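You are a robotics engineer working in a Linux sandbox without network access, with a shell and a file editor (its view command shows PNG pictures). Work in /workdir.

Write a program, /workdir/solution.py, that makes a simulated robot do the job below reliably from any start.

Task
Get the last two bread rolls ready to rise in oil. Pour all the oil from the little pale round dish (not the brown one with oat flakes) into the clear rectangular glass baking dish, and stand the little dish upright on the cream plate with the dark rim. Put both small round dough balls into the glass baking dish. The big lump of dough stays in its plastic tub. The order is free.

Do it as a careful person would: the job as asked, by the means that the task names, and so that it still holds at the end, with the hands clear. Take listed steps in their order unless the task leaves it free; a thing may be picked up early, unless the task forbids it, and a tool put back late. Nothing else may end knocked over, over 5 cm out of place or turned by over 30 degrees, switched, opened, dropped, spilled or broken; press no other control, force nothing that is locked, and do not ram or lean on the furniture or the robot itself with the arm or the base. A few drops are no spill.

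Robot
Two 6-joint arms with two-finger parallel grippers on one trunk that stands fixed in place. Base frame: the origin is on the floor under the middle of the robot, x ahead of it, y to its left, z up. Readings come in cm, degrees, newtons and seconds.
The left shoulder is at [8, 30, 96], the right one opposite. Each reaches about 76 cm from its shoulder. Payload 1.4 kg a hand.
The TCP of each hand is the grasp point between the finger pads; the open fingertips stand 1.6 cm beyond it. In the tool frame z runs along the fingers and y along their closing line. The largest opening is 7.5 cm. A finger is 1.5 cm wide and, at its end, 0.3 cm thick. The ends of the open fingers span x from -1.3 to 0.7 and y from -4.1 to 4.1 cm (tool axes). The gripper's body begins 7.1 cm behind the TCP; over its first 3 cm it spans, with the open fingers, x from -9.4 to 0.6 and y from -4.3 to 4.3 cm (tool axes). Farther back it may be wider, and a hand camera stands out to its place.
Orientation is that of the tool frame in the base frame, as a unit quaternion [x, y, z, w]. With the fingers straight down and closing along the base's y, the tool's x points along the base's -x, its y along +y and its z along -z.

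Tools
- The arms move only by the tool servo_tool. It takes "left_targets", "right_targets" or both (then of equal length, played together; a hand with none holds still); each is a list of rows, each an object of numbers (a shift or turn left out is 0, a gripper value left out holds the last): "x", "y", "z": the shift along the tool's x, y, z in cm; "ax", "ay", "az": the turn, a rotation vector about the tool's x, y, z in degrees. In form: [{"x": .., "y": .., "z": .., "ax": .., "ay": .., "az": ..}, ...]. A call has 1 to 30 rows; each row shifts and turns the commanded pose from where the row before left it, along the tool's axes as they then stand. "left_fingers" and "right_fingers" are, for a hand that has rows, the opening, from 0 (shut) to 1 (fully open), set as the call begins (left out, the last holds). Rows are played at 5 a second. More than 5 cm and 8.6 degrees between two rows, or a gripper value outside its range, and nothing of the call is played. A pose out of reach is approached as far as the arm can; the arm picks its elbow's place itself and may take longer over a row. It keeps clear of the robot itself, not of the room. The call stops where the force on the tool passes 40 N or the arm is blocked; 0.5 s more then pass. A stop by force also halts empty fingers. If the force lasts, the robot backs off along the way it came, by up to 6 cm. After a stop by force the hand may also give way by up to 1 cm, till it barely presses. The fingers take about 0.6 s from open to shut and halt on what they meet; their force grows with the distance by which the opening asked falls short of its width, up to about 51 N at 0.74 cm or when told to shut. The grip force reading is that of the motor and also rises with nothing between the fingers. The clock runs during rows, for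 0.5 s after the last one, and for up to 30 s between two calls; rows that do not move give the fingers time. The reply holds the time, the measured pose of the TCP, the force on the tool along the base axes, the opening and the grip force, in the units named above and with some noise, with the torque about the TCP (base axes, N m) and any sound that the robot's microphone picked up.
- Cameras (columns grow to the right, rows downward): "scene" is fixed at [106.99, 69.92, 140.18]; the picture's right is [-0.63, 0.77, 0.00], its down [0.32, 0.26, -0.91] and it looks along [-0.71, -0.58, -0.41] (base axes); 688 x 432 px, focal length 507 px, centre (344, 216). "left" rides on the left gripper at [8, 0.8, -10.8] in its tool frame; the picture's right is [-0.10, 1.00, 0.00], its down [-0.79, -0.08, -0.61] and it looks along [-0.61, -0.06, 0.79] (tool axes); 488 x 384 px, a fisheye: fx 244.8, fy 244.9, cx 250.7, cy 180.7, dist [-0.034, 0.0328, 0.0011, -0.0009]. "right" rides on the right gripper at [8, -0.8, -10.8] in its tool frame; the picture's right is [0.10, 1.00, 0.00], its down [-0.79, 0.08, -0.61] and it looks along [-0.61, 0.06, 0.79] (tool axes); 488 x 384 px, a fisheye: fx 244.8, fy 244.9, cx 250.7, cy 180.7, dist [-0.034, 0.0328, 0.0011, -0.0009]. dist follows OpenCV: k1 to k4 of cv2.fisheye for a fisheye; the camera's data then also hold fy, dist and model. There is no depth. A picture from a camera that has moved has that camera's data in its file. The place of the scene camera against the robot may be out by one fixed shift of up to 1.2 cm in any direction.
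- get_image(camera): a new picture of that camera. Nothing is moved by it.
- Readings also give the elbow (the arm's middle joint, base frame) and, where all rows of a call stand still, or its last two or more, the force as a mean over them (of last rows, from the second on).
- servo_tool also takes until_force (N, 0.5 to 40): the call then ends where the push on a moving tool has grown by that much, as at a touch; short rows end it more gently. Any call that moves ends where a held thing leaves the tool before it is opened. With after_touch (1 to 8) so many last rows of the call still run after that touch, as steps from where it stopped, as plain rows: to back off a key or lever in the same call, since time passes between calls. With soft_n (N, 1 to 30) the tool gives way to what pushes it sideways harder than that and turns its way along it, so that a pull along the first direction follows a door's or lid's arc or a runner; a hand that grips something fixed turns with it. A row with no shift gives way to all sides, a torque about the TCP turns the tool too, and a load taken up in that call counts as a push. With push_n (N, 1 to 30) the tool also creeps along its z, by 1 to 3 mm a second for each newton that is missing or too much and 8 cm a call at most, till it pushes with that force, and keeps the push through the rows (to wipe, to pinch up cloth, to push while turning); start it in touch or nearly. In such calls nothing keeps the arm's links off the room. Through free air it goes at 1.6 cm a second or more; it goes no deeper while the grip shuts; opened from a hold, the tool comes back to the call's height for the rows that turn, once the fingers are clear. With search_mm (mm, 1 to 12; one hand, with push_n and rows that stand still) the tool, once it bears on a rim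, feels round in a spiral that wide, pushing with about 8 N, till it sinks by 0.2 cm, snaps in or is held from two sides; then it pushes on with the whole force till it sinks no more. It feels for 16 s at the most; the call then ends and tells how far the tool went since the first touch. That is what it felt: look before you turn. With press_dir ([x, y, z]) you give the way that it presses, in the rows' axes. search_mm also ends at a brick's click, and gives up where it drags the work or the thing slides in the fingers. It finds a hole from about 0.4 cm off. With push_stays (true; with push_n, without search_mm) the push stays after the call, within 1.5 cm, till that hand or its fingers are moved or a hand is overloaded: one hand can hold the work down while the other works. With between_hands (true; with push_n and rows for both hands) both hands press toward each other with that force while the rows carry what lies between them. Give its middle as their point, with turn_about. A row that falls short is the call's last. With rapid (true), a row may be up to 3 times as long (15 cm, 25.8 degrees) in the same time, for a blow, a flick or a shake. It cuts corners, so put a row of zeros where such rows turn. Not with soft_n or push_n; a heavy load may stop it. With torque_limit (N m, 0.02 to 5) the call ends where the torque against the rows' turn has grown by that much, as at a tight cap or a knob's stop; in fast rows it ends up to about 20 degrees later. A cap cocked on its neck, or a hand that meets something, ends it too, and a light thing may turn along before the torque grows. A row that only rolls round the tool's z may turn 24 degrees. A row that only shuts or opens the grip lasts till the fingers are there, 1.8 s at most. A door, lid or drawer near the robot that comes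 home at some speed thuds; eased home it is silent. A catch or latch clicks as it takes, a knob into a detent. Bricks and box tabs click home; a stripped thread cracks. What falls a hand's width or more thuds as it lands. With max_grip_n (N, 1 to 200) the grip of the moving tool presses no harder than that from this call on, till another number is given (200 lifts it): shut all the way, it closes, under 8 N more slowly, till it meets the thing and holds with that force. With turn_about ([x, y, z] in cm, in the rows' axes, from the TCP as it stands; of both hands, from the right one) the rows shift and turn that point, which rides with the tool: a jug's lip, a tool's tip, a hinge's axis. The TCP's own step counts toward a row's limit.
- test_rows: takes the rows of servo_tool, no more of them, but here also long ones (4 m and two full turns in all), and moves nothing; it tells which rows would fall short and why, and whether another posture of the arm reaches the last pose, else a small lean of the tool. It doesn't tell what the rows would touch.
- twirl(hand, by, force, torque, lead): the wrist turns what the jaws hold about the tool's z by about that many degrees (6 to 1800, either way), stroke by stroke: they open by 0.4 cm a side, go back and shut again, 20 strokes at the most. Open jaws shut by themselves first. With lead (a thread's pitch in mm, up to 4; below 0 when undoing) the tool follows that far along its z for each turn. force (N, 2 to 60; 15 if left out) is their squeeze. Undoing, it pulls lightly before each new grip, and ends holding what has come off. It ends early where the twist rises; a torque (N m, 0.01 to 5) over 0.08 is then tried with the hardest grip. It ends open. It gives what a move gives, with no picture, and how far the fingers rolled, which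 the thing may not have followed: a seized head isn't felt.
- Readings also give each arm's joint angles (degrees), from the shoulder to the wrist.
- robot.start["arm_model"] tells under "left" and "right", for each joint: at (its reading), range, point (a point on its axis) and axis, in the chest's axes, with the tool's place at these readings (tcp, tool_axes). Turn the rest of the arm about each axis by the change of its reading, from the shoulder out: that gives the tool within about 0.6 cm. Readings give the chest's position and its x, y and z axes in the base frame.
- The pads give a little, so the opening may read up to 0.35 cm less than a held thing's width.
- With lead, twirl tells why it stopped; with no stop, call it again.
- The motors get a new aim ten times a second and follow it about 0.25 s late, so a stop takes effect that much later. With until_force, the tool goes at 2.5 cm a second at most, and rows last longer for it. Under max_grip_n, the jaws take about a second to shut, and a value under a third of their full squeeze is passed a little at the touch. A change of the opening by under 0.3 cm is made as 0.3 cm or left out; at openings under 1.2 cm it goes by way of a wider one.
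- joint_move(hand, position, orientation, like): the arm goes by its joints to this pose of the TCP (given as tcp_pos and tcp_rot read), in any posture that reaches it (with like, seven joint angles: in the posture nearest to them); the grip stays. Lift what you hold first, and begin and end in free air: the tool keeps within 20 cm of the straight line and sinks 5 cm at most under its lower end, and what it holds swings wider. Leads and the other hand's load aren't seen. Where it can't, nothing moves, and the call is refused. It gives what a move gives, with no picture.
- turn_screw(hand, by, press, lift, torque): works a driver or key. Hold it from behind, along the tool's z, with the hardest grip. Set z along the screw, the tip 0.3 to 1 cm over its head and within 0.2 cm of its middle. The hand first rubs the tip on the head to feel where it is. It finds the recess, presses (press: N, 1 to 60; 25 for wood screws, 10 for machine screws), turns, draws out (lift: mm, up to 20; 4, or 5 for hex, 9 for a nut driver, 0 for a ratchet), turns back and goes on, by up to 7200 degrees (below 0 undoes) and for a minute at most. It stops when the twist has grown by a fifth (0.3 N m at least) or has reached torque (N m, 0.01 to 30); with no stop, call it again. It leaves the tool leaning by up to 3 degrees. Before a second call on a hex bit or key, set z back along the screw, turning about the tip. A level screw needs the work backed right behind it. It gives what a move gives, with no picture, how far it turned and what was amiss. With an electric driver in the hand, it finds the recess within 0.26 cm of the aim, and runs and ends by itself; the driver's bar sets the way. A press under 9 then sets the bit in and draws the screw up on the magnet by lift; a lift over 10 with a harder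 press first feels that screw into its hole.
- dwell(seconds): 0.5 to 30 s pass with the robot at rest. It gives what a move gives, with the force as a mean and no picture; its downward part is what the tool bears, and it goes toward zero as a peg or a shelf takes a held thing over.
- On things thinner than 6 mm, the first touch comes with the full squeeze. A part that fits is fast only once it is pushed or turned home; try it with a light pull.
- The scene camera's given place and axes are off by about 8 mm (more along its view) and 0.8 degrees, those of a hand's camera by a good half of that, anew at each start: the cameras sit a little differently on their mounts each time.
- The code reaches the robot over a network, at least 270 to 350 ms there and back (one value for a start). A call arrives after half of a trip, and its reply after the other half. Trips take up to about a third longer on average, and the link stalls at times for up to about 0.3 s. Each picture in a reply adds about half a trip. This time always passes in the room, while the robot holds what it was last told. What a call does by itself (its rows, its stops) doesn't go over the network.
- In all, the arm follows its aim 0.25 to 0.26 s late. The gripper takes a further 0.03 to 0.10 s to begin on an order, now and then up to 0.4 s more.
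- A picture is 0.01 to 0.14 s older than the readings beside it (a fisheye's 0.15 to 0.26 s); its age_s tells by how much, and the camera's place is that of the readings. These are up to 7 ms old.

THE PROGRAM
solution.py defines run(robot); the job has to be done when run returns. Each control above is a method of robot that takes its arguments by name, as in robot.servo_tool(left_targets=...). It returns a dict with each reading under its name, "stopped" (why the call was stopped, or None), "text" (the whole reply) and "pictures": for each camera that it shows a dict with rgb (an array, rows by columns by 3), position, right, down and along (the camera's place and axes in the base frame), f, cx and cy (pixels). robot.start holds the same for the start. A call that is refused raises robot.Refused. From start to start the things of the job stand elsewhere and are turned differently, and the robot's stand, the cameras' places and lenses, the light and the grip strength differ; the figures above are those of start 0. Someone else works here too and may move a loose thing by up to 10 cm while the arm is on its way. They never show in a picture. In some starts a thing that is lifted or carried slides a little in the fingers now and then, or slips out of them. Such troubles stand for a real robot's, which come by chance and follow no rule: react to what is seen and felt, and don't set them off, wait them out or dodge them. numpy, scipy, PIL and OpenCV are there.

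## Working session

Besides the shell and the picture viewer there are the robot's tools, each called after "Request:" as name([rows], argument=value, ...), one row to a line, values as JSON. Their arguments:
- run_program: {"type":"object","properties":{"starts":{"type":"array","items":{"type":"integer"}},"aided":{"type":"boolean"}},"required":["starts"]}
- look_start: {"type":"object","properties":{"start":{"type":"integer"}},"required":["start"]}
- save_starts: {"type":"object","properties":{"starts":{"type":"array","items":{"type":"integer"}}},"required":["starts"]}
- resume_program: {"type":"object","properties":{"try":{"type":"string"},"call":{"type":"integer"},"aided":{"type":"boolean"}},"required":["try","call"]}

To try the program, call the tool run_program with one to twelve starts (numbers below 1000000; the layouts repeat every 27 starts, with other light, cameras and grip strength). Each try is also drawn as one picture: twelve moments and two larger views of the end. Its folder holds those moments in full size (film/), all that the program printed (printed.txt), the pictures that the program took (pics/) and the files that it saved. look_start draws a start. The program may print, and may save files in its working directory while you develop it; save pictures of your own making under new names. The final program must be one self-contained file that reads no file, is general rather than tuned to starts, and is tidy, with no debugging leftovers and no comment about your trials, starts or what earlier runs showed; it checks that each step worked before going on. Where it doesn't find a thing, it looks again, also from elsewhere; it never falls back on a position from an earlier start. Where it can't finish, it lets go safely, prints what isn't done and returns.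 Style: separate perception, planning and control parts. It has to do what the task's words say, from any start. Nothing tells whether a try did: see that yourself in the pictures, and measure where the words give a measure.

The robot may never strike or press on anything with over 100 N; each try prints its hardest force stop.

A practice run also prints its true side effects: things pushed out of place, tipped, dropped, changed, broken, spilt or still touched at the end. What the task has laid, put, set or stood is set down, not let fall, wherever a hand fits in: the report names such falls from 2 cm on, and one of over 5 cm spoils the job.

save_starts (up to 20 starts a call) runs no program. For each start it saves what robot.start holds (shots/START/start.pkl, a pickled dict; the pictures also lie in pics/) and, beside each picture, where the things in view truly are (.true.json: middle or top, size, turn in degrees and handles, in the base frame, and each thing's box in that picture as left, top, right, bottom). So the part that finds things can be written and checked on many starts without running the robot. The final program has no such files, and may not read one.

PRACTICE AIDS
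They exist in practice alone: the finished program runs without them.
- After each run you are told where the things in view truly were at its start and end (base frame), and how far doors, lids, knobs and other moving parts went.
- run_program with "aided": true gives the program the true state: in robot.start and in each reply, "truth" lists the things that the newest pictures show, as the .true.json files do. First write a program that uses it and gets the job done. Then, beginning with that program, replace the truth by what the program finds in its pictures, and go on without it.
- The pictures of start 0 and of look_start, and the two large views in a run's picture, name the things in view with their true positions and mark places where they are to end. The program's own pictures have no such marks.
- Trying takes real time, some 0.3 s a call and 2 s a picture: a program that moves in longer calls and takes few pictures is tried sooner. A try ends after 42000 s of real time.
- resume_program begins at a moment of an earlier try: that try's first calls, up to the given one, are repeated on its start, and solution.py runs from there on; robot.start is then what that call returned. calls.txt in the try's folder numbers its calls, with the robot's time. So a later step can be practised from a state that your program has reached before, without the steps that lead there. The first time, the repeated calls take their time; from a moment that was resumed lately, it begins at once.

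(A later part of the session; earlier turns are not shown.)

```bash
cd /workdir; ls; wc -l src/*.py; cat src/e_job.py
```

```text
bench.py
bench2.py
cam.py
data.py
dev.py
dg.sh
ed.py
ev_anchor.py
ev_ballheld.py
ev_close.py
ev_feat.py
ev_feat2.py
ev_find.py
ev_glass.py
ev_glass2.py
ev_glass3.py
ev_hand.py
ev_held.py
ev_mount2.py
ev_plan.py
ev_pour.py
ev_scene.py
exp3.py
exp4.py
exp5.py
exp6.py
exp_grip.py
exp_grip2.py
fit_bowl.py
fit_finger.py
fit_glass.py
kin.py
logv.py
mk.sh
mk5.sh
mk6.sh
mkexp.sh
mkexp4.py
mkoil.sh
mont.py
multi.py
ob.py
old
op.py
op2.py
op3.py
op4.py
osc.py
pics
pv.py
rec.py
rs.py
runs
shots
solution.py
src
start0
t1.py
t10.py
t11.py
t12.py
t13.py
t2.py
t3.py
t4.py
t5.py
t6.py
t7.py
t8.py
t9.py
tab.py
tags.py
v
  125 src/a_geom.py
  134 src/b0_view.py
  267 src/b1_find.py
  291 src/c_plan.py
  102 src/d_ctrl.py
  144 src/e_aided.py
  432 src/e_job.py
   30 src/z_dev.py
 1525 total


# ============================================ The job =============================================

LOOKOUTS = [(42, -10), (46, 42), (48, 16), (64, -12), (64, 42), (66, 14), (46, -30), (52, 56)]
GLASS_LOOKOUTS = [(54, 20), (54, 6), (54, 34), (64, 20), (44, 20)]
# The bowl's wall curves, so the opening tells how deep the fingers sit on it.
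WIDEST_PINCH, SURE_PINCH, SLIPPING_PINCH, EMPTY_PINCH = 1.4, 0.93, 0.8, 0.08
DOUGH_FORCE, DOUGH_NARROWEST = 1.0, 3.0


@dataclass
class Hold:
    """A thing in the fingers: who holds it, how, and where it stood, in that arm's readings."""
    arm: Arm
    shape: Shape
    origin: np.ndarray
    in_tool: np.ndarray
    tilt_error: np.ndarray = field(default_factory=pose)

    @property
    def height_error(self):
        return self.origin[2, 3] - WORKTOP - self.shape.height

    @property
    def in_bowl(self):
        """The tool's read pose in the frame of the bowl, when that is truly level."""
        return inverse(self.in_tool @ self.tilt_error)


class Job:
    """The steps of the job, each of which checks its own result."""

    def __init__(self, robot):
        self.arms = [Arm(robot, hand) for hand in HANDS]
        self.eyes, self.world, self.hold = Eyes(robot), World(), None
        self.poured, self.bowl_on_plate, self.regrips = False, False, 0
        self.balls_in_glass, self.ball_astray = 0, False

    # Finding things

    def use(self, arm):
        for other in self.arms:
            if other is not arm:
                other.park()
        return arm

    def look_down_on(self, target, **stand_off):
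        arm = self.use(min(self.arms, key=lambda arm: distance(arm.kinematics.base, target)))
        arm.travel(viewpoint(arm.kinematics, target, **stand_off), opening=FULL_OPENING, max_grip_n=200.0)
        return self.eyes.look(arm.hand)

    def search(self, shape):
        """Looks closely wherever the scene camera suspects the thing, then all over the worktop."""
        def wanted(seen):
            return in_work_area(seen.place) and not (shape is BALL and self.world.in_glass(seen.place))

        hints = [seen.place for seen in detect(self.eyes.look("scene"), shape, WORK_AREA, 8) if wanted(seen)]
        for target in sorted(hints[:2], key=lambda place: place[0] * (shape is BALL)) + LOOKOUTS:
            view = self.look_down_on(target)
            found = list(filter(wanted, detect(view, shape, around(target, 16), 5)))
            if found:
                seen = likeliest(found, target, 0.02)
                if shape is not BALL:
                    self.eyes.anchor(shape, seen, view)
                return seen.place
        raise NotFound(f"no {shape.name} was found")

    def spot(self, view, shape, place):
        """Finds the thing again from close by, where it was or up to a hand's length from there."""
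        found = (detect(view, shape, around(place, 4), 3) or detect(view, shape, around(place, 13), 5)
                 or detect(view, shape, around(place, 2), 2, FAINT_MATCH))
        return likeliest(found, place, 0.05)

    def find_glass(self):
        """Looks with the scene camera, again with both arms out of the way, and last with a hand."""
        found = detect(self.eyes.look("scene"), GLASS, WORK_AREA, 8)
        if not found:
            self.use(None)
            found = detect(self.eyes.look("scene"), GLASS, WORK_AREA, 8)
        for target in GLASS_LOOKOUTS:
            found = found or detect(self.look_down_on(target, back=20.0, height=27.0), GLASS, around(target, 16))
        if not found:
            raise NotFound("no glass dish was found")
        return likeliest(found, np.mean(WORK_AREA, 0), 0.003).place

    def glance(self):
        """Follows the glass dish and the plate with the scene camera; tells whether either has moved."""
        view, world, moved = self.eyes.look("scene"), self.world, False
        for name, shape, least_shift in (("glass", GLASS, 1.5), ("plate", PLATE, 3.0)):
            old = getattr(world, name)
            if old is None:
                continue
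            found = detect(view, shape, around(old, 1), 1, FAINT_MATCH) + detect(view, shape, around(old, 14), 3)
            seen = likeliest(found, old, 0.01)
            if seen is not None and seen.match > GOOD_MATCH:
                turned = abs((old[2] - seen.place[2] + 90) % 180 - 90)
                changed = distance(old, seen.place) > least_shift or turned > 6
                moved |= changed
                if changed or shape is GLASS:
                    setattr(world, name, seen.place)
        return moved

    def take_stock(self):
        """Brings the places of the glass dish, the plate and the loose balls up to date."""
        world = self.world
        if world.glass is None:
            world.glass = self.find_glass()
        else:
            self.glance()
        balls = detect(self.eyes.look("scene"), BALL, WORK_AREA, 8, 0.55)
        world.loose_balls = [seen.place for seen in balls if not world.in_glass(seen.place)]

    # The oil

    def do_oil(self):
        world = self.world
        if self.hold is None:
            world.plate = self.search(PLATE)
            world.bowl = self.search(BOWL)
            self.take_stock()
            if self.poured and distance(world.bowl, world.plate) < PLATE_RADIUS and self.check_bowl():
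                return
            self.pick_bowl()
        if not self.poured:
            self.pour()
        self.stand_bowl_on_plate()
        if not self.check_bowl():
            raise Mishap("the oil dish is not seen standing empty on the plate")

    def choose_pinch(self):
        options = list(itertools.product(self.arms, (-1, 1), PINCH_LEANS))
        ratings = [rate_oil_job(arm.kinematics, self.world, bowl_pinch(side, lean), not self.poured)
                   + 0.1 * (side == arm.side) - 0.25 * lean for arm, side, lean in options]
        note('ratings', {'%s%+d/%d' % (arm.hand[0], side, lean): round(float(value) + 11.25, 1) for (arm, side, lean), value in zip(options, ratings)})  # DEBUG
        if max(ratings) == -np.inf:
            raise Mishap("no hand can get at the oil dish")
        arm, side, lean = options[np.argmax(ratings)]
        return arm, bowl_pinch(side, lean)

    def hover_over_bowl(self):
        """Brings a hand over the bowl's wall; gives the arm, its pinch, the bowl's axes, and its pose as read."""
        world = self.world
        for _ in range(4):
            (arm, pinch), planned = self.choose_pinch(), world.bowl
            level = spin(plan_bowl_pick(arm.kinematics, world, pinch)[0])
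            hover = pose([*planned[:2], WORKTOP + BOWL_HEIGHT], level) @ shifted(pinch, 6.0 * up_the_wall(side_of(pinch)))
            self.use(arm).travel(hover, opening=PINCH_OPENING, max_grip_n=200.0)
            view = self.eyes.look(arm.hand)
            seen = self.spot(view, BOWL, planned)
            if seen is None:
                break
            world.bowl = seen.place
            self.eyes.anchor(BOWL, seen, view)
            if not self.glance() and distance(planned, world.bowl) < 2.5:
                return arm, pinch, level, seen.to_readings @ pose([*world.bowl[:2], WORKTOP + BOWL_HEIGHT], level)
        raise Mishap("the oil dish is not where it was")

    def lower_onto_wall(self, arm, pinch, bowl):
        """Takes the open fingers down astride the wall by sight; gives the bowl's pose as last seen."""
        for height in (3.0, 0.0):
            arm.settle(bowl @ shifted(pinch, height * up_the_wall(side_of(pinch))))
            view = self.eyes.look(arm.hand)
            in_tool, match = fit_bowl_in_hand(view, inverse(view.tool) @ bowl, False)
            standing = view.tool @ in_tool
            if match < 0.4 or gap(bowl, standing)[0] > 0.8 + 0.3 * height:
                if height > 0 and not self.world.in_glass(self.world.bowl):
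                    raise Mishap("the oil dish has moved")
                standing = bowl
            bowl = pose(standing[:3, 3], bowl[:3, :3])
        arm.settle(bowl @ pinch, tries=2)
        return standing

    def pick_bowl(self):
        """Pinches the wall nearly down to the floor, anew if the grip is poor, and lifts the bowl level."""
        arm, pinch, level, bowl = self.hover_over_bowl()
        self.bowl_on_plate = False
        for tries_left in (2, 1, 0):
            standing = self.lower_onto_wall(arm, pinch, bowl)
            bowl[:3, 3] = standing[:3, 3]
            self.hold = Hold(arm, BOWL, standing, inverse(arm.pose) @ standing, pose(axes=standing[:3, :3].T @ level))
            arm.grip(0.0, rows=4)
            if SURE_PINCH < arm.opening < WIDEST_PINCH or not tries_left:
                break
            pinch = shifted(pinch, (0.3 if arm.opening > SURE_PINCH else -0.25) * up_the_wall(side_of(pinch)))
            arm.grip(PINCH_OPENING, rows=2)
            self.hold = None
        self.watch_bowl()
        for lift in (2.0, CARRY_LIFT):
            arm.settle(pose(bowl[:3, 3] + lift * UP, level) @ self.hold.in_bowl, 0.8, 2)
            self.watch_bowl()
            if arm.opening < SLIPPING_PINCH and self.regrips < 3:
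                self.regrips += 1
                self.give_up_hold("the oil dish has slid down in the fingers")

    def watch_bowl(self, view=None):
        """Measures how the bowl now sits in the fingers; tells whether it has slid."""
        hold = self.hold
        if hold.arm.opening < EMPTY_PINCH:
            self.hold = None
            raise Mishap("the oil dish is not in the fingers")
        in_tool, match = fit_bowl_in_hand(view or self.eyes.look(hold.arm.hand), hold.in_tool, True)
        slid = match > 0.4 and any(gap(in_tool, hold.in_tool) > (0.5, 3.0))
        if slid:
            hold.in_tool = in_tool
        return slid

    def pour(self):
        hold, arm = self.hold, self.hold.arm
        self.glance()
        for _ in range(5):
            option, room = plan_pour(arm.kinematics, self.world.glass, hold.in_bowl)
            note('pour', option, room)  # DEBUG
            if room < 3:
                self.give_up_hold(f"the {arm.hand} hand cannot reach the glass dish")
            path = shifted(pour_poses(option, np.linspace(0, POUR_TILT, 57), hold.in_bowl), hold.height_error * UP)
            arm.travel(path[0], path[0][2, 3], speed=10.0, turn_speed=25.0)
            if not self.watch_bowl() | self.glance():
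                break
        else:
            raise Mishap("the oil dish or the glass dish keeps shifting")
        arm.play(list(path[1:]))
        arm.wait(3.0)
        self.watch_bowl()
        self.poured = (arm.pose @ hold.in_tool)[2, 2] < np.cos(np.radians(POUR_TILT - 17))
        arm.play(list(path[np.round(28 * (1 + np.cos(np.linspace(0, np.pi, 27)[1:]))).astype(int)]))
        if not self.poured:
            raise Mishap("the oil dish was not tipped far enough")

    def stand_bowl_on_plate(self):
        hold, arm, world = self.hold, self.hold.arm, self.world
        self.watch_bowl()
        self.glance()
        for _ in range(5):
            planned = world.plate
            bowl, room = plan_bowl_place(arm.kinematics, world, hold.in_bowl)
            if room < LEAST_ROOM:
                self.give_up_hold(f"the {arm.hand} hand cannot reach the plate")
            goal = shifted(bowl @ hold.in_bowl, hold.height_error * UP)
            arm.travel(shifted(goal, CARRY_LIFT * UP), goal[2, 3] + CARRY_LIFT)
            if self.glance():
                continue
            arm.move(shifted(goal, 4.0 * UP), speed=8.0)
            view = self.eyes.look(arm.hand)
            seen = self.spot(view, PLATE, planned)
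            if seen is not None:
                world.plate = seen.place
            if not self.watch_bowl(view) | self.glance() and distance(planned, world.plate) < 2.5:
                break
        else:
            raise Mishap("the plate does not stay where it is")
        if seen is not None:
            goal = seen.to_readings @ shifted(bowl, [*(world.plate - planned)[:2], 0]) @ inverse(hold.in_tool)
        self.set_down(goal)
        world.bowl = world.plate

    def check_bowl(self):
        """Whether the bowl is seen to stand upright and empty on the floor of the plate."""
        world = self.world
        for back in (11.0, 4.0):
            view = self.look_down_on(world.plate, back=back)
            plates, bowls = (detect(view, shape, around(world.plate, 13), 4) for shape in (PLATE, BOWL))
            if plates and bowls and bowls[0].match > 0.55:
                world.plate, world.bowl = plates[0].place, bowls[0].place
                self.bowl_on_plate = distance(plates[0].frame[:, 3], bowls[0].frame[:, 3]) < 4.0
                self.poured = not has_oil(view, bowls[0].frame)
                break
        return self.poured and self.bowl_on_plate

    # The dough

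    def do_balls(self):
        while True:
            if self.hold is None:
                if self.ball_astray:
                    self.count_balls()
                if self.balls_in_glass >= 2:
                    return
                self.take_stock()
                self.pick_ball(self.search(BALL))
            self.lay_ball_in_glass()

    def count_balls(self):
        """Looks into the glass dish for a ball that was lost from sight."""
        world = self.world
        self.take_stock()
        for back in (9.0, 2.0):
            view = self.look_down_on(world.glass, back=back, height=22.0)
            places = [seen.place for seen in detect(view, BALL, around(world.glass, 17), 8) if world.in_glass(seen.place)]
            for place in places[:2]:
                world.add_laid_ball(place)
            self.balls_in_glass = max(self.balls_in_glass, len(places))
            if self.balls_in_glass >= len(world.laid_balls):
                break
        self.ball_astray = False

    def choose_ball_grip(self, ball):
        """The arm, its pose and its offset from the ball, judged from one picture of ball and dishes."""
        world = self.world
        found = detect(self.eyes.look("scene"), BALL, around(ball, 4), 2)
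        place = found[0].place if found and distance(found[0].place, ball) < 4 else ball
        world.loose_balls = [other for other in world.loose_balls if distance(other, place) > 4]
        for arm in sorted(self.arms, key=lambda arm: distance(arm.kinematics.base, ball)):
            goal, room = plan_ball_pick(arm.kinematics, world, place)
            if room > -0.5:
                offset = goal[:3, 3] - [*place[:2], WORKTOP + BALL_MIDDLE]
                return arm, shifted(goal, [*(ball - place)[:2], 0]), offset
        raise Mishap("no hand can get at the dough ball")

    def hover_over_ball(self, ball):
        """Brings an open hand over the ball; gives the arm, its pose in the ball's frame, and the sighting."""
        for _ in range(4):
            arm, goal, offset = self.choose_ball_grip(ball)
            self.use(arm).travel(shifted(goal, 8.5 * UP), opening=BALL_OPENING, max_grip_n=200.0)
            seen = self.spot(self.eyes.look(arm.hand), BALL, ball)
            if seen is None or self.world.in_glass(seen.place):
                break
            planned, ball = ball, seen.place
            if not self.glance() and distance(planned, ball) < 3:
                return arm, pose(offset, goal[:3, :3]), seen
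        raise Mishap("the dough ball is not where it was")

    def pick_ball(self, ball):
        arm, grip, seen = self.hover_over_ball(ball)
        arm.settle(shifted(grip, seen.frame[:3, 3] + 4.5 * UP), 0.5, 2, 10.0)
        near = self.spot(self.eyes.look(arm.hand), BALL, seen.place)
        if near is None or distance(near.place, seen.place) > 2.5:
            raise Mishap("the dough ball has moved")
        goal = shifted(grip, near.frame[:3, 3])
        arm.touch_down(goal)
        self.eyes.look(arm.hand)  # DEBUG
        if arm.pose[2, 3] > goal[2, 3] + 1.6:
            raise Mishap("the fingers did not get down round the dough ball")
        self.hold = Hold(arm, BALL, arm.pose @ inverse(grip), inverse(grip))
        arm.grip(DOUGH_NARROWEST, DOUGH_FORCE)
        arm.let_grip_settle()
        self.eyes.look(arm.hand)  # DEBUG
        arm.move(shifted(arm.aim, 2.0 * UP), speed=3.0)
        arm.let_grip_settle()

    def lay_ball_in_glass(self):
        hold, arm, world = self.hold, self.hold.arm, self.world
        for _ in range(4):
            self.watch_ball()
            goal, room = plan_ball_place(arm.kinematics, world, hold.in_tool)
            if room < LEAST_ROOM:
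                self.give_up_hold(f"the {arm.hand} hand finds no room in the glass dish")
            goal = shifted(goal, hold.height_error * UP)
            arm.travel(shifted(goal, 8.0 * UP), goal[2, 3] + 8.0, speed=12.0)
            if not self.glance():
                break
        else:
            raise Mishap("the glass dish does not stay where it is")
        self.watch_ball()
        arm.settle(shifted(goal, 0.3 * UP), 0.5, 2, 7.0)
        self.watch_ball()
        place = (goal @ hold.in_tool)[:3, 3]
        world.add_laid_ball(place)
        self.ball_astray = True
        self.release()
        seen = self.spot(self.eyes.look(arm.hand), BALL, place)
        if seen is not None and distance(seen.place, place) < 4:
            self.balls_in_glass, self.ball_astray = self.balls_in_glass + 1, False

    def watch_ball(self):
        if not dough_in_fingers(self.eyes.look(self.hold.arm.hand)) and self.hold.arm.opening < DOUGH_NARROWEST + 0.2:
            self.hold, self.ball_astray = None, True
            raise Mishap("the dough ball has slipped out")

    # Letting go and starting afresh

    def release(self):
        hold, arm = self.hold, self.hold.arm
        arm.grip(PINCH_OPENING if hold.shape is BOWL else RELEASE_OPENING, rows=2)
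        self.hold, away = None, UP
        if hold.shape is BOWL:
            away = (arm.pose @ hold.in_tool)[:3, :3] @ up_the_wall(side_of(hold.in_bowl))
        arm.move(shifted(arm.aim, 4.0 * away), shifted(arm.aim, 4.0 * away + 3.0 * UP), speed=8.0)

    def set_down(self, goal):
        self.hold.arm.touch_down(goal)
        self.release()

    def put_back(self):
        arm, goal = self.hold.arm, self.hold.origin @ inverse(self.hold.in_tool)
        if distance(arm.pose[:, 3], goal[:, 3]) > 2.5:
            arm.travel(shifted(goal, 3.0 * UP), goal[2, 3] + CARRY_LIFT, speed=10.0, turn_speed=25.0)
        self.set_down(goal)

    def give_up_hold(self, reason):
        self.put_back()
        raise Mishap(reason)

    def recover(self):
        """Checks that a held thing is still there, or takes the empty hands out of the way."""
        if self.hold is None:
            for arm in self.arms:
                arm.park()
        else:
            self.hold.arm.wait(0.5)
            self.watch_bowl() if self.hold.shape is BOWL else self.watch_ball()

    def attempt(self, step, patience):
        """Repeats the step till it works or the patience is used up; a fruitless search costs more of it."""
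        while patience > 0:
            try:
                self.recover()
                return step()
            except (Mishap, self.eyes.robot.Refused) as trouble:
                print(f"{trouble}; looking again")
                note('MISHAP', trouble)  # DEBUG
                patience -= 4 if isinstance(trouble, NotFound) else 1

    def let_go(self):
        if self.hold is not None:
            self.put_back()
        self.recover()

    def left_to_do(self):
        states = {"the oil is not poured into the glass dish": self.poured,
                  "the oil dish does not stand on the plate": self.bowl_on_plate,
                  f"only {self.balls_in_glass} of the 2 dough balls are seen in the glass dish": self.balls_in_glass >= 2}
        return [text for text, done in states.items() if not done]


def run(robot):
    job = Job(robot)
    for step, patience in ((job.do_oil, 8), (job.do_balls, 12)):
        job.attempt(step, patience)
        job.attempt(job.let_go, 3)
    for text in job.left_to_do():
        print("Not done:", text)
```

```bash
cd /workdir; cat src/c_plan.py src/d_ctrl.py
```

```text
# ============================================ Planning ============================================

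PINCH_LEANS, PINCH_DEPTH, PINCH_OPENING = (45.0, 52.0), 2.25, 2.6
CARRY_LIFT, POUR_TILT = 8.3, 112.0
# The bowl's heading before and after tipping, and the way in which it tips, in degrees.
POUR_STYLES = [(10, -30, 65), (10, -30, 80), (15, -15, 80), (15, 0, 95), (30, -15, 95), (40, 0, 95), (15, 15, 110),
               (30, 0, 110), (40, 15, 110), (45, 0, 125), (45, 15, 125), (30, 30, 125), (50, 30, 125)]
BALL_OPENING, RELEASE_OPENING = 6.8, 6.0
LEAST_ROOM = 0.2


class Kinematics:
    """Joint model of one arm, for whole batches of poses."""
    STRAIGHT_ELBOW = 20.0

    def __init__(self, start, hand):
        model = start["arm_model"][hand]
        chest = np.array(start["chest position"])
        used = np.linalg.norm(model["axis"], axis=1) > 0.5
        self.home = np.array(model["at"])[used]
        self.limits = np.array(model["range"])[used]
        self.limits[2, 0] = self.STRAIGHT_ELBOW
        self.points = np.array(model["point"])[used] + chest
        self.axes = unit(np.array(model["axis"])[used])
        self.tool = pose(model["tcp"] + chest, rot(rotvec(np.array(model["tool_axes"]).T)))
        self.base = self.points[0, :2]

    def heading(self, position):
        position = np.asarray(position)
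        return np.degrees(np.arctan2(position[..., 1] - self.base[1], position[..., 0] - self.base[0]))

    def forward(self, joints):
        frame = np.tile(np.eye(4), (len(joints), 1, 1))
        points, axes = [], []
        for point, axis, angle in zip(self.points, self.axes, (joints - self.home).T):
            points.append(frame[:, :3, :3] @ point + frame[:, :3, 3])
            axes.append(frame[:, :3, :3] @ axis)
            turn = rot(angle[:, None] * axis)
            frame = frame @ pose(point - turn @ point, turn)
        return frame @ self.tool, np.stack(points, 1), np.stack(axes, 1)

    def solve(self, poses):
        joints = np.tile([0.0, 30, 85, 30, 90, 0], (len(poses), 1))
        joints[:, 0] = self.heading(poses[:, :3, 3]) * self.axes[0, 2]
        for _ in range(18):
            now, points, axes = self.forward(joints)
            turn = np.radians(rotvec(poses[:, :3, :3] @ now[:, :3, :3].transpose(0, 2, 1)))
            error = np.concatenate([poses[:, :3, 3] - now[:, :3, 3], 20 * turn], 1)
            jacobian = np.concatenate([np.cross(axes, now[:, None, :3, 3] - points), 20 * axes], 2)
            normal = jacobian @ jacobian.transpose(0, 2, 1) + np.eye(6)
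            step = np.degrees(np.linalg.solve(normal, jacobian @ error[..., None])[..., 0])
            step *= 30 / np.maximum(30, np.abs(step).max(1, keepdims=True))
            joints = np.clip(joints + step, self.limits[:, 0] - 5, self.limits[:, 1] + 5)
        return joints, np.linalg.norm(error, axis=1)

    def margin(self, poses):
        """Degrees left to the nearest joint limit; negative when out of reach."""
        poses = np.asarray(poses)
        joints, error = self.solve(poses.reshape(-1, 4, 4))
        left = np.minimum(joints - self.limits[:, 0], self.limits[:, 1] - joints).min(1)
        return np.where(error < 0.1, left, -10 - error).reshape(poses.shape[:-2])


def hand_points(opening):
    """Points on the fingers, the gripper's body and the camera, in the tool frame."""
    sections = np.array([[1.6, -0.7, 0.4, 0.3], [0, -1.3, 0.7, 0.6], [-2, -3.0, 0.8, 1.2],
                         [-4.5, -5.5, 1.0, 2.2], [-6, -9.4, 1.0, 2.6], [-7.1, -9.4, 1.0, 2.6]])
    points = []
    for z in np.linspace(1.6, -7.1, 9):
        back, front, thick = (np.interp(-z, -sections[:, 0], column) for column in sections[:, 1:].T)
        points += itertools.product(np.linspace(back, front, 3),
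                                    [s * (opening / 2 + t) for s in (-1, 1) for t in (0, thick)], [z])
    points += itertools.product([-9.4, -4.4, 0.6], [-4.3, 0, 4.3], [-7.1, -10.1])
    points += itertools.product([-7.4, -1.4], [-3, 3], [-13, -16, -20])
    points += itertools.product([2, 4, 6], [0], [-11.7])
    points += [(8.7 + x, y, -11.7 + z) for x, z in ((1.5, 0), (-1.5, 0), (0, 1.5), (0, -1.5)) for y in (-1.9, 1.9)]
    return np.array(points)


PINCHING_HAND = hand_points(0.5)


def glass_clearance(points, glass):
    local = apply(inverse(glass_frame(glass)), points)
    above = local[..., 2] - GLASS_HEIGHT
    inside = depth_in_glass(points, glass) - 0.7 - 1.4 * np.clip(-above / GLASS_HEIGHT, 0, 1)
    outside = rounded_box_distance(local[..., :2], (GLASS_HANDLE, GLASS_RIM[1] + 0.7), 6.5)
    return corner_distance(np.maximum(inside, outside), above)


def column_clearance(points, place, radius, height):
    return corner_distance(np.linalg.norm(points[..., :2] - place[:2], axis=-1) - radius,
                           points[..., 2] - WORKTOP - height)


def corner_distance(sideways, above):
    return np.hypot(np.maximum(sideways, 0), np.maximum(above, 0)) + np.minimum(np.maximum(sideways, above), 0)


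def clearance(poses, points, glass=None, bowl=None, plate=None, balls=()):
    """Least distance between the given things and the tool's points, for each pose."""
    placed = apply(poses, points)
    columns = [(bowl, BOWL_RADIUS, BOWL_HEIGHT + PLATE_FLOOR), (plate, PLATE_RADIUS, PLATE_HEIGHT)]
    columns += [(ball, BALL_RADIUS + 0.2, 2 * BALL_MIDDLE + GLASS_FLOOR) for ball in balls]
    rooms = [column_clearance(placed, *column) for column in columns if column[0] is not None]
    if glass is not None:
        rooms.append(glass_clearance(placed, glass))
    return np.min(rooms, axis=(0, -1))


def bowl_pinch(side, lean):
    """Tool pose that pinches the bowl's wall on one side, in the bowl's frame (rim centre, x ahead)."""
    slope, lean = np.radians(BOWL_SLOPE), np.radians(lean)
    across = np.array([0, np.cos(slope), -side * np.sin(slope)])
    along = -np.cos(lean) * up_the_wall(side) + np.sin(lean) * np.array([1.0, 0, 0])
    position = np.array([-0.6, side * (BOWL_RADIUS - BOWL_WALL / 2), 0]) - (PINCH_DEPTH - 1.35) * up_the_wall(side)
    return pose(position, np.column_stack([np.cross(across, along), across, along]))


def side_of(pinch):
    return np.sign(pinch[1, 3])


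def up_the_wall(side):
    return np.array([0, side * np.sin(np.radians(BOWL_SLOPE)), np.cos(np.radians(BOWL_SLOPE))])


def bowl_points():
    rings = [(BOWL_RADIUS, 0), (3.5, -2), (2.2, -BOWL_HEIGHT)]
    return np.concatenate([spin(np.arange(0, 360, 22.5)) @ [radius, 0, z] for radius, z in rings])


def plan_bowl_pick(kinematics, world, pinch):
    """The bowl's heading for the pinch, and the room that the hand has there."""
    swing = np.arange(-60, 61, 7.5)
    headings = kinematics.heading(world.bowl) + side_of(pinch) * 15 + swing
    poses = pose([*world.bowl[:2], WORKTOP + BOWL_HEIGHT], spin(headings)) @ pinch
    plate = world.plate if distance(world.plate, world.bowl) > PLATE_RADIUS else None
    room = clearance(poses, hand_points(PINCH_OPENING), world.glass, None, plate, world.balls)
    margin = np.minimum(kinematics.margin(poses), kinematics.margin(shifted(poses, CARRY_LIFT * UP)))
    score = np.where(margin > 3, np.minimum(room, 4) + 0.1 * np.minimum(margin, 15) - 0.01 * np.abs(swing), -np.inf)
    best = np.argmax(score)
    return headings[best], room[best] if margin[best] > 3 else -np.inf


def pour_poses(option, tilts, in_bowl):
    """Tool poses that tip the bowl over one point of its rim, as low as the glass dish allows."""
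    x, y, first_heading, last_heading, direction = option
    lip = BOWL_RADIUS * spin(direction)[:, 0]
    headings = np.interp(tilts, [15, POUR_TILT], [first_heading, last_heading])
    axes = spin(headings) @ rot(np.outer(tilts, np.cross(UP, unit(lip))))
    bowl = pose(np.array([x, y, 0]) - axes @ lip, axes)
    lowest = apply(bowl, np.concatenate([bowl_points(), apply(in_bowl, PINCHING_HAND)]))[..., 2].min(1)
    return shifted(bowl, np.outer(WORKTOP + GLASS_HEIGHT + 2.8 - lowest, UP)) @ in_bowl


def plan_pour(kinematics, glass, in_bowl):
    """Where and how to tip the bowl, and how far the oil then lands from the glass dish's wall."""
    side = side_of(in_bowl)
    choices = np.array([(x, y, *style) for x, y in grid(np.arange(-11, 11.1, 2), np.arange(-6, 6.1, 2))
                        for style in POUR_STYLES])
    places = apply(glass_frame(glass), choices[:, :3] * [1, 1, 0])[:, :2]
    headings = kinematics.heading(places)[:, None] + side * choices[:, 2:4]
    options = np.column_stack([places, headings, -side * choices[:, 4]])
    toward = spin(options[:, 2] + options[:, 4])[:, :2, 0]
    room = np.minimum(depth_in_glass(places - 1.5 * toward, glass), depth_in_glass(places + 2.5 * toward, glass))
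    order = np.argsort(-room)
    for group in np.array_split(order, 8):
        poses = [pour_poses(option, np.linspace(0, POUR_TILT, 5), in_bowl) for option in options[group]]
        margin = kinematics.margin(poses).min(1)
        if margin.max() > 5:
            best = group[np.argmax(np.where(margin > 5, room[group] + 0.1 * np.minimum(margin, 15), -np.inf))]
            return options[best], room[best]
    return None, -np.inf


def plan_bowl_place(kinematics, world, in_bowl):
    """The bowl's pose on the plate, near its middle, and the room that the hand has there."""
    side = side_of(in_bowl)
    choices = grid(np.arange(-60, 61, 7.5), (0, 0.75, 1.5, 2.25))
    heading = kinematics.heading(world.plate)
    middle = np.array([*world.plate[:2], WORKTOP + PLATE_FLOOR + BOWL_HEIGHT])
    bowls = pose(middle - np.outer(choices[:, 1], spin(heading)[:, 0]), spin(heading + side * 25 + choices[:, 0]))
    poses = bowls @ in_bowl
    room = clearance(poses, hand_points(PINCH_OPENING), world.glass, balls=world.balls)
    margin = kinematics.margin(poses)
    score = np.minimum(room, 4) + 0.15 * np.minimum(margin, 20) - 0.01 * np.abs(choices[:, 0]) - 0.8 * choices[:, 1]
    best = np.argmax(np.where(margin > 3, score, -np.inf))
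    return bowls[best], room[best] if margin[best] > 3 else -np.inf


def rate_oil_job(kinematics, world, pinch, full):
    """How comfortably one arm with this pinch does what is left; -inf if not even the next step."""
    def rooms(grip):
        pour = plan_pour(kinematics, world.glass, grip)[1] if full else 0.0
        return np.array([pour, plan_bowl_place(kinematics, world, grip)[1]])

    pick = plan_bowl_pick(kinematics, world, pinch)[1]
    if pick < LEAST_ROOM:
        return -np.inf
    straight = rooms(pinch)
    if straight[0 if full else 1] < LEAST_ROOM:
        return -np.inf
    askew = rooms(pose(axes=rot([5 * side_of(pinch), 3, 0])) @ pinch)
    return min(pick, 3.0) + np.clip(straight, -6, (8, 3)).sum() + 0.1 * np.clip(askew, -6, (8, 3)).sum()


def plan_ball_pick(kinematics, world, ball):
    """Tool pose round the ball with the fingertips on the worktop, and the room that the hand has there."""
    middle = np.array([*ball[:2], WORKTOP + BALL_MIDDLE])
    choices = grid(np.arange(-75, 76, 15), np.arange(5, 51, 5), np.arange(-90, 91, 15))
    axes = tool_axes(kinematics.heading(middle) + choices[:, 0], choices[:, 1], choices[:, 2])
    points = hand_points(BALL_OPENING)
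    fingers = points[:, 2] > -7.2
    poses = pose(middle + 0.2 * axes[:, :, 0] + [0.7, 0.7, 0] * axes[:, :, 2], axes)
    lift = WORKTOP - apply(poses, points[fingers])[..., 2].min(1)
    poses = shifted(poses, np.outer(lift, UP))
    room = np.minimum(clearance(poses, points, world.glass, world.bowl, world.plate, world.balls),
                      apply(poses, points[~fingers])[..., 2].min(1) - WORKTOP - 0.5)
    margin = kinematics.margin(poses)
    score = (2 * np.minimum(room, 2.0) - 4 * np.maximum(lift, 0) + 0.15 * np.minimum(margin, 15)
             - np.abs(choices - [0, 20, 0]) @ [0.01, 0.02, 0.005])
    best = np.argmax(np.where(margin > 3, score, -np.inf))
    note('ball pick', choices[best], 'room %.1f lift %.1f margin %.1f' % (room[best], lift[best], margin[best]))  # DEBUG
    return poses[best], room[best] if margin[best] > 3 else -np.inf


def plan_ball_place(kinematics, world, in_tool):
    """Tool pose that rests the ball on the glass dish's floor, much as it lay, and the room there."""
    choices = grid(np.arange(-10, 10.1, 2.5), (-3, 0, 3), np.arange(10, 51, 5), np.arange(-90, 91, 15))
    places = apply(glass_frame(world.glass), choices[:, :3] * [1, 1, 0] + [0, 0, GLASS_FLOOR + BALL_MIDDLE])
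    axes = tool_axes(kinematics.heading(places), choices[:, 2], choices[:, 3])
    tipped = np.degrees(np.arccos(np.clip(axes[:, 2] @ in_tool[:3, 2], -1, 1)))
    places, axes, tipped = (values[tipped < 35] for values in (places, axes, tipped))
    poses, points = pose(places - axes @ in_tool[:3, 3], axes), hand_points(RELEASE_OPENING)
    lift = np.maximum(0, WORKTOP + GLASS_FLOOR - apply(poses, points)[..., 2].min(1))
    poses = shifted(poses, np.outer(lift, UP))
    room = np.minimum(clearance(poses, points, world.glass, world.bowl, world.plate, world.balls),
                      depth_in_glass(places, world.glass) - 2 - BALL_RADIUS)
    for other in world.balls:
        room = np.minimum(room, np.linalg.norm(places[:, :2] - other[:2], axis=1) - 2 * BALL_RADIUS)
    margin = kinematics.margin(poses)
    score = 2 * np.minimum(room, 3.0) - 3 * lift + 0.15 * np.minimum(margin, 15) - 0.04 * tipped
    if not world.laid_balls:
        score += 0.15 * np.minimum(np.linalg.norm(places[:, :2] - world.glass[:2], axis=1), 5.0)
    best = np.argmax(np.where(margin > 3, score, -np.inf))
    note('ball place', places[best], 'room %.1f lift %.1f margin %.1f tipped %.0f' % (room[best], lift[best], margin[best], tipped[best]))  # DEBUG
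    return poses[best], room[best] if margin[best] > 3 else -np.inf


def viewpoint(kinematics, target, back=9.0, height=19.0):
    """Tool pose from which the hand's camera looks down on the target, past the fingertips."""
    heading = kinematics.heading(target)
    reach = np.clip(distance(target, kinematics.base) - back, 24.0, 48.0)
    position = np.array([*kinematics.base, WORKTOP + height]) + reach * spin(heading)[:, 0]
    return pose(position, tool_axes(heading, 18))


def within_reach(kinematics, path):
    """The path, with each pose tilted outward about the TCP as little as is needed to reach it."""
    path = np.array(path)
    for index in np.flatnonzero(kinematics.margin(path) < 2):
        goal = path[index]
        axis = -spin(kinematics.heading(goal[:3, 3]))[:, 1]
        options = pose(goal[:3, 3], rot(np.outer(np.arange(0, 61, 1.5), axis)) @ goal[:3, :3])
        path[index] = options[np.argmax(np.minimum(kinematics.margin(options), 2))]
    return list(path)


def between(a, b, part):
    turn = rot(part * rotvec(a[:3, :3].T @ b[:3, :3]))
    return pose(a[:3, 3] + part * (b[:3, 3] - a[:3, 3]), a[:3, :3] @ turn)


def gap(a, b):
    """The distance and the angle between two poses."""
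    return np.array([np.linalg.norm(b[:3, 3] - a[:3, 3]), np.linalg.norm(rotvec(a[:3, :3].T @ b[:3, :3]))])


def eased_path(waypoints, speed, turn_speed):
    """Poses at the row rate along straight legs, starting and ending gently."""
    legs = [max(*gap(a, b) / (speed, turn_speed), 1e-6) for a, b in zip(waypoints, waypoints[1:])]
    knots = np.concatenate([[0], np.cumsum(legs)])
    count = int(np.ceil(knots[-1] * 5 * np.pi / 2)) + 1
    path = []
    for time in knots[-1] * (1 - np.cos(np.linspace(0, np.pi, count + 1)[1:])) / 2:
        leg = min(np.searchsorted(knots, time, "right") - 1, len(legs) - 1)
        path.append(between(waypoints[leg], waypoints[leg + 1], (time - knots[leg]) / legs[leg]))
    return path


# ============================================ Control =============================================


class Mishap(Exception):
    """A step did not go as planned; it may work when tried afresh."""


class NotFound(Mishap):
    """A thing is nowhere to be seen on the worktop."""


class Arm:
    """Moves one hand through poses in the base frame and keeps its readings."""
    SAFE_HEIGHT = WORKTOP + GLASS_HEIGHT + 4.5

    def __init__(self, robot, hand):
        self.robot, self.hand = robot, hand
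        self.side = 1 if hand == "left" else -1
        self.kinematics = Kinematics(robot.start, hand)
        self.rest = pose([28, self.side * 46, 112], tool_axes(self.side * 5, 20))
        self.read(robot.start)
        self.aim = self.pose

    def read(self, readings):
        self.pose = tool_pose(readings, self.hand)
        self.opening = readings[self.hand + "_gripper_width"]

    def rows(self, path):
        """The servo rows for this path, with overlong steps split up."""
        rows, last = [], self.aim
        for goal in path:
            for left in range(int(max(gap(last, goal) / (4.8, 8.4))) + 1, 0, -1):
                step = inverse(last) @ between(last, goal, 1 / left)
                values = map(float, [*step[:3, 3], *rotvec(step[:3, :3])])
                rows.append(dict(zip(("x", "y", "z", "ax", "ay", "az"), values)))
                last = last @ step
        return rows

    def play(self, path, opening=None, **options):
        rows = self.rows(path)
        if opening is not None:
            options[self.hand + "_fingers"] = float(opening / FULL_OPENING)
        for first in range(0, len(rows), 30):
            reply = self.robot.servo_tool(**{self.hand + "_targets": rows[first:first + 30]}, **options)
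            self.read(reply)
            if reply["stopped"]:
                break
        note('  %s t=%.1f aim %s lag %s %s open %.2f F %s %s' % (self.hand, reply['time_s'], path[-1][:3, 3], self.pose[:3, 3] - path[-1][:3, 3], rotvec(self.pose[:3, :3] @ path[-1][:3, :3].T).round(1), self.opening, reply[self.hand + '_wrist_force'], reply['stopped'] or ''), *[l for l in reply['text'].split('\n') if 'reach' in l or 'sound' in l or 'hear' in l])  # DEBUG
        arrived = not reply["stopped"] and all(gap(path[-1], self.pose) < (3.5, 8.0))
        self.aim = path[-1] if arrived else self.pose
        if not arrived:
            raise Mishap(reply["stopped"] or f"the {self.hand} hand fell short of its goal")

    def move(self, *waypoints, speed=16.0, turn_speed=36.0, **options):
        self.play(within_reach(self.kinematics, eased_path([self.aim, *waypoints], speed, turn_speed)), **options)

    def travel(self, goal, height=SAFE_HEIGHT, **options):
        """Goes to the goal above everything that stands on the worktop."""
        lifted = [shifted(end, max(0, height - end[2, 3]) * UP) for end in (self.aim, goal)]
        self.move(*lifted, goal, **options)

    def park(self):
        if gap(self.pose, self.rest)[0] > 3:
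            self.travel(self.rest)

    def ahead_of(self, goal):
        """The aim that takes the hand to the goal while the joints lag as they do now."""
        return pose(goal[:3, 3] + self.aim[:3, 3] - self.pose[:3, 3],
                    goal[:3, :3] @ self.pose[:3, :3].T @ self.aim[:3, :3])

    def settle(self, goal, tolerance=0.25, tries=3, speed=5.0):
        """Brings the readings to the goal in spite of the joints' sag and friction."""
        for _ in range(tries):
            if any(gap(goal, self.pose) > (tolerance, 1.5)):
                self.move(self.ahead_of(goal), speed=speed, turn_speed=12.0)

    def touch_down(self, goal):
        """Lowers the hand at the goal's place till it no longer follows, then eases off."""
        self.settle(shifted(goal, 1.1 * UP), 0.5, 1)
        for _ in range(7):
            height = self.pose[2, 3]
            self.move(self.ahead_of(pose([*goal[:2, 3], height - 0.6], goal[:3, :3])), speed=3.0)
            if height - self.pose[2, 3] < 0.15 and self.pose[2, 3] - self.aim[2, 3] > 0.9:
                break
        self.move(shifted(self.aim, (self.pose[2, 3] - self.aim[2, 3]) * UP), speed=4.0)

    def grip(self, opening, force=200.0, rows=3):
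        self.play([self.aim] * rows, opening, max_grip_n=force)

    def wait(self, seconds):
        self.read(self.robot.dwell(seconds=seconds))
        note('  wait open %.2f' % self.opening)  # DEBUG

    def let_grip_settle(self):
        """Waits till the fingers no longer sink into what they hold."""
        for _ in range(4):
            opening = self.opening
            self.wait(1.0)
            if opening - self.opening < 0.1:
                break
```

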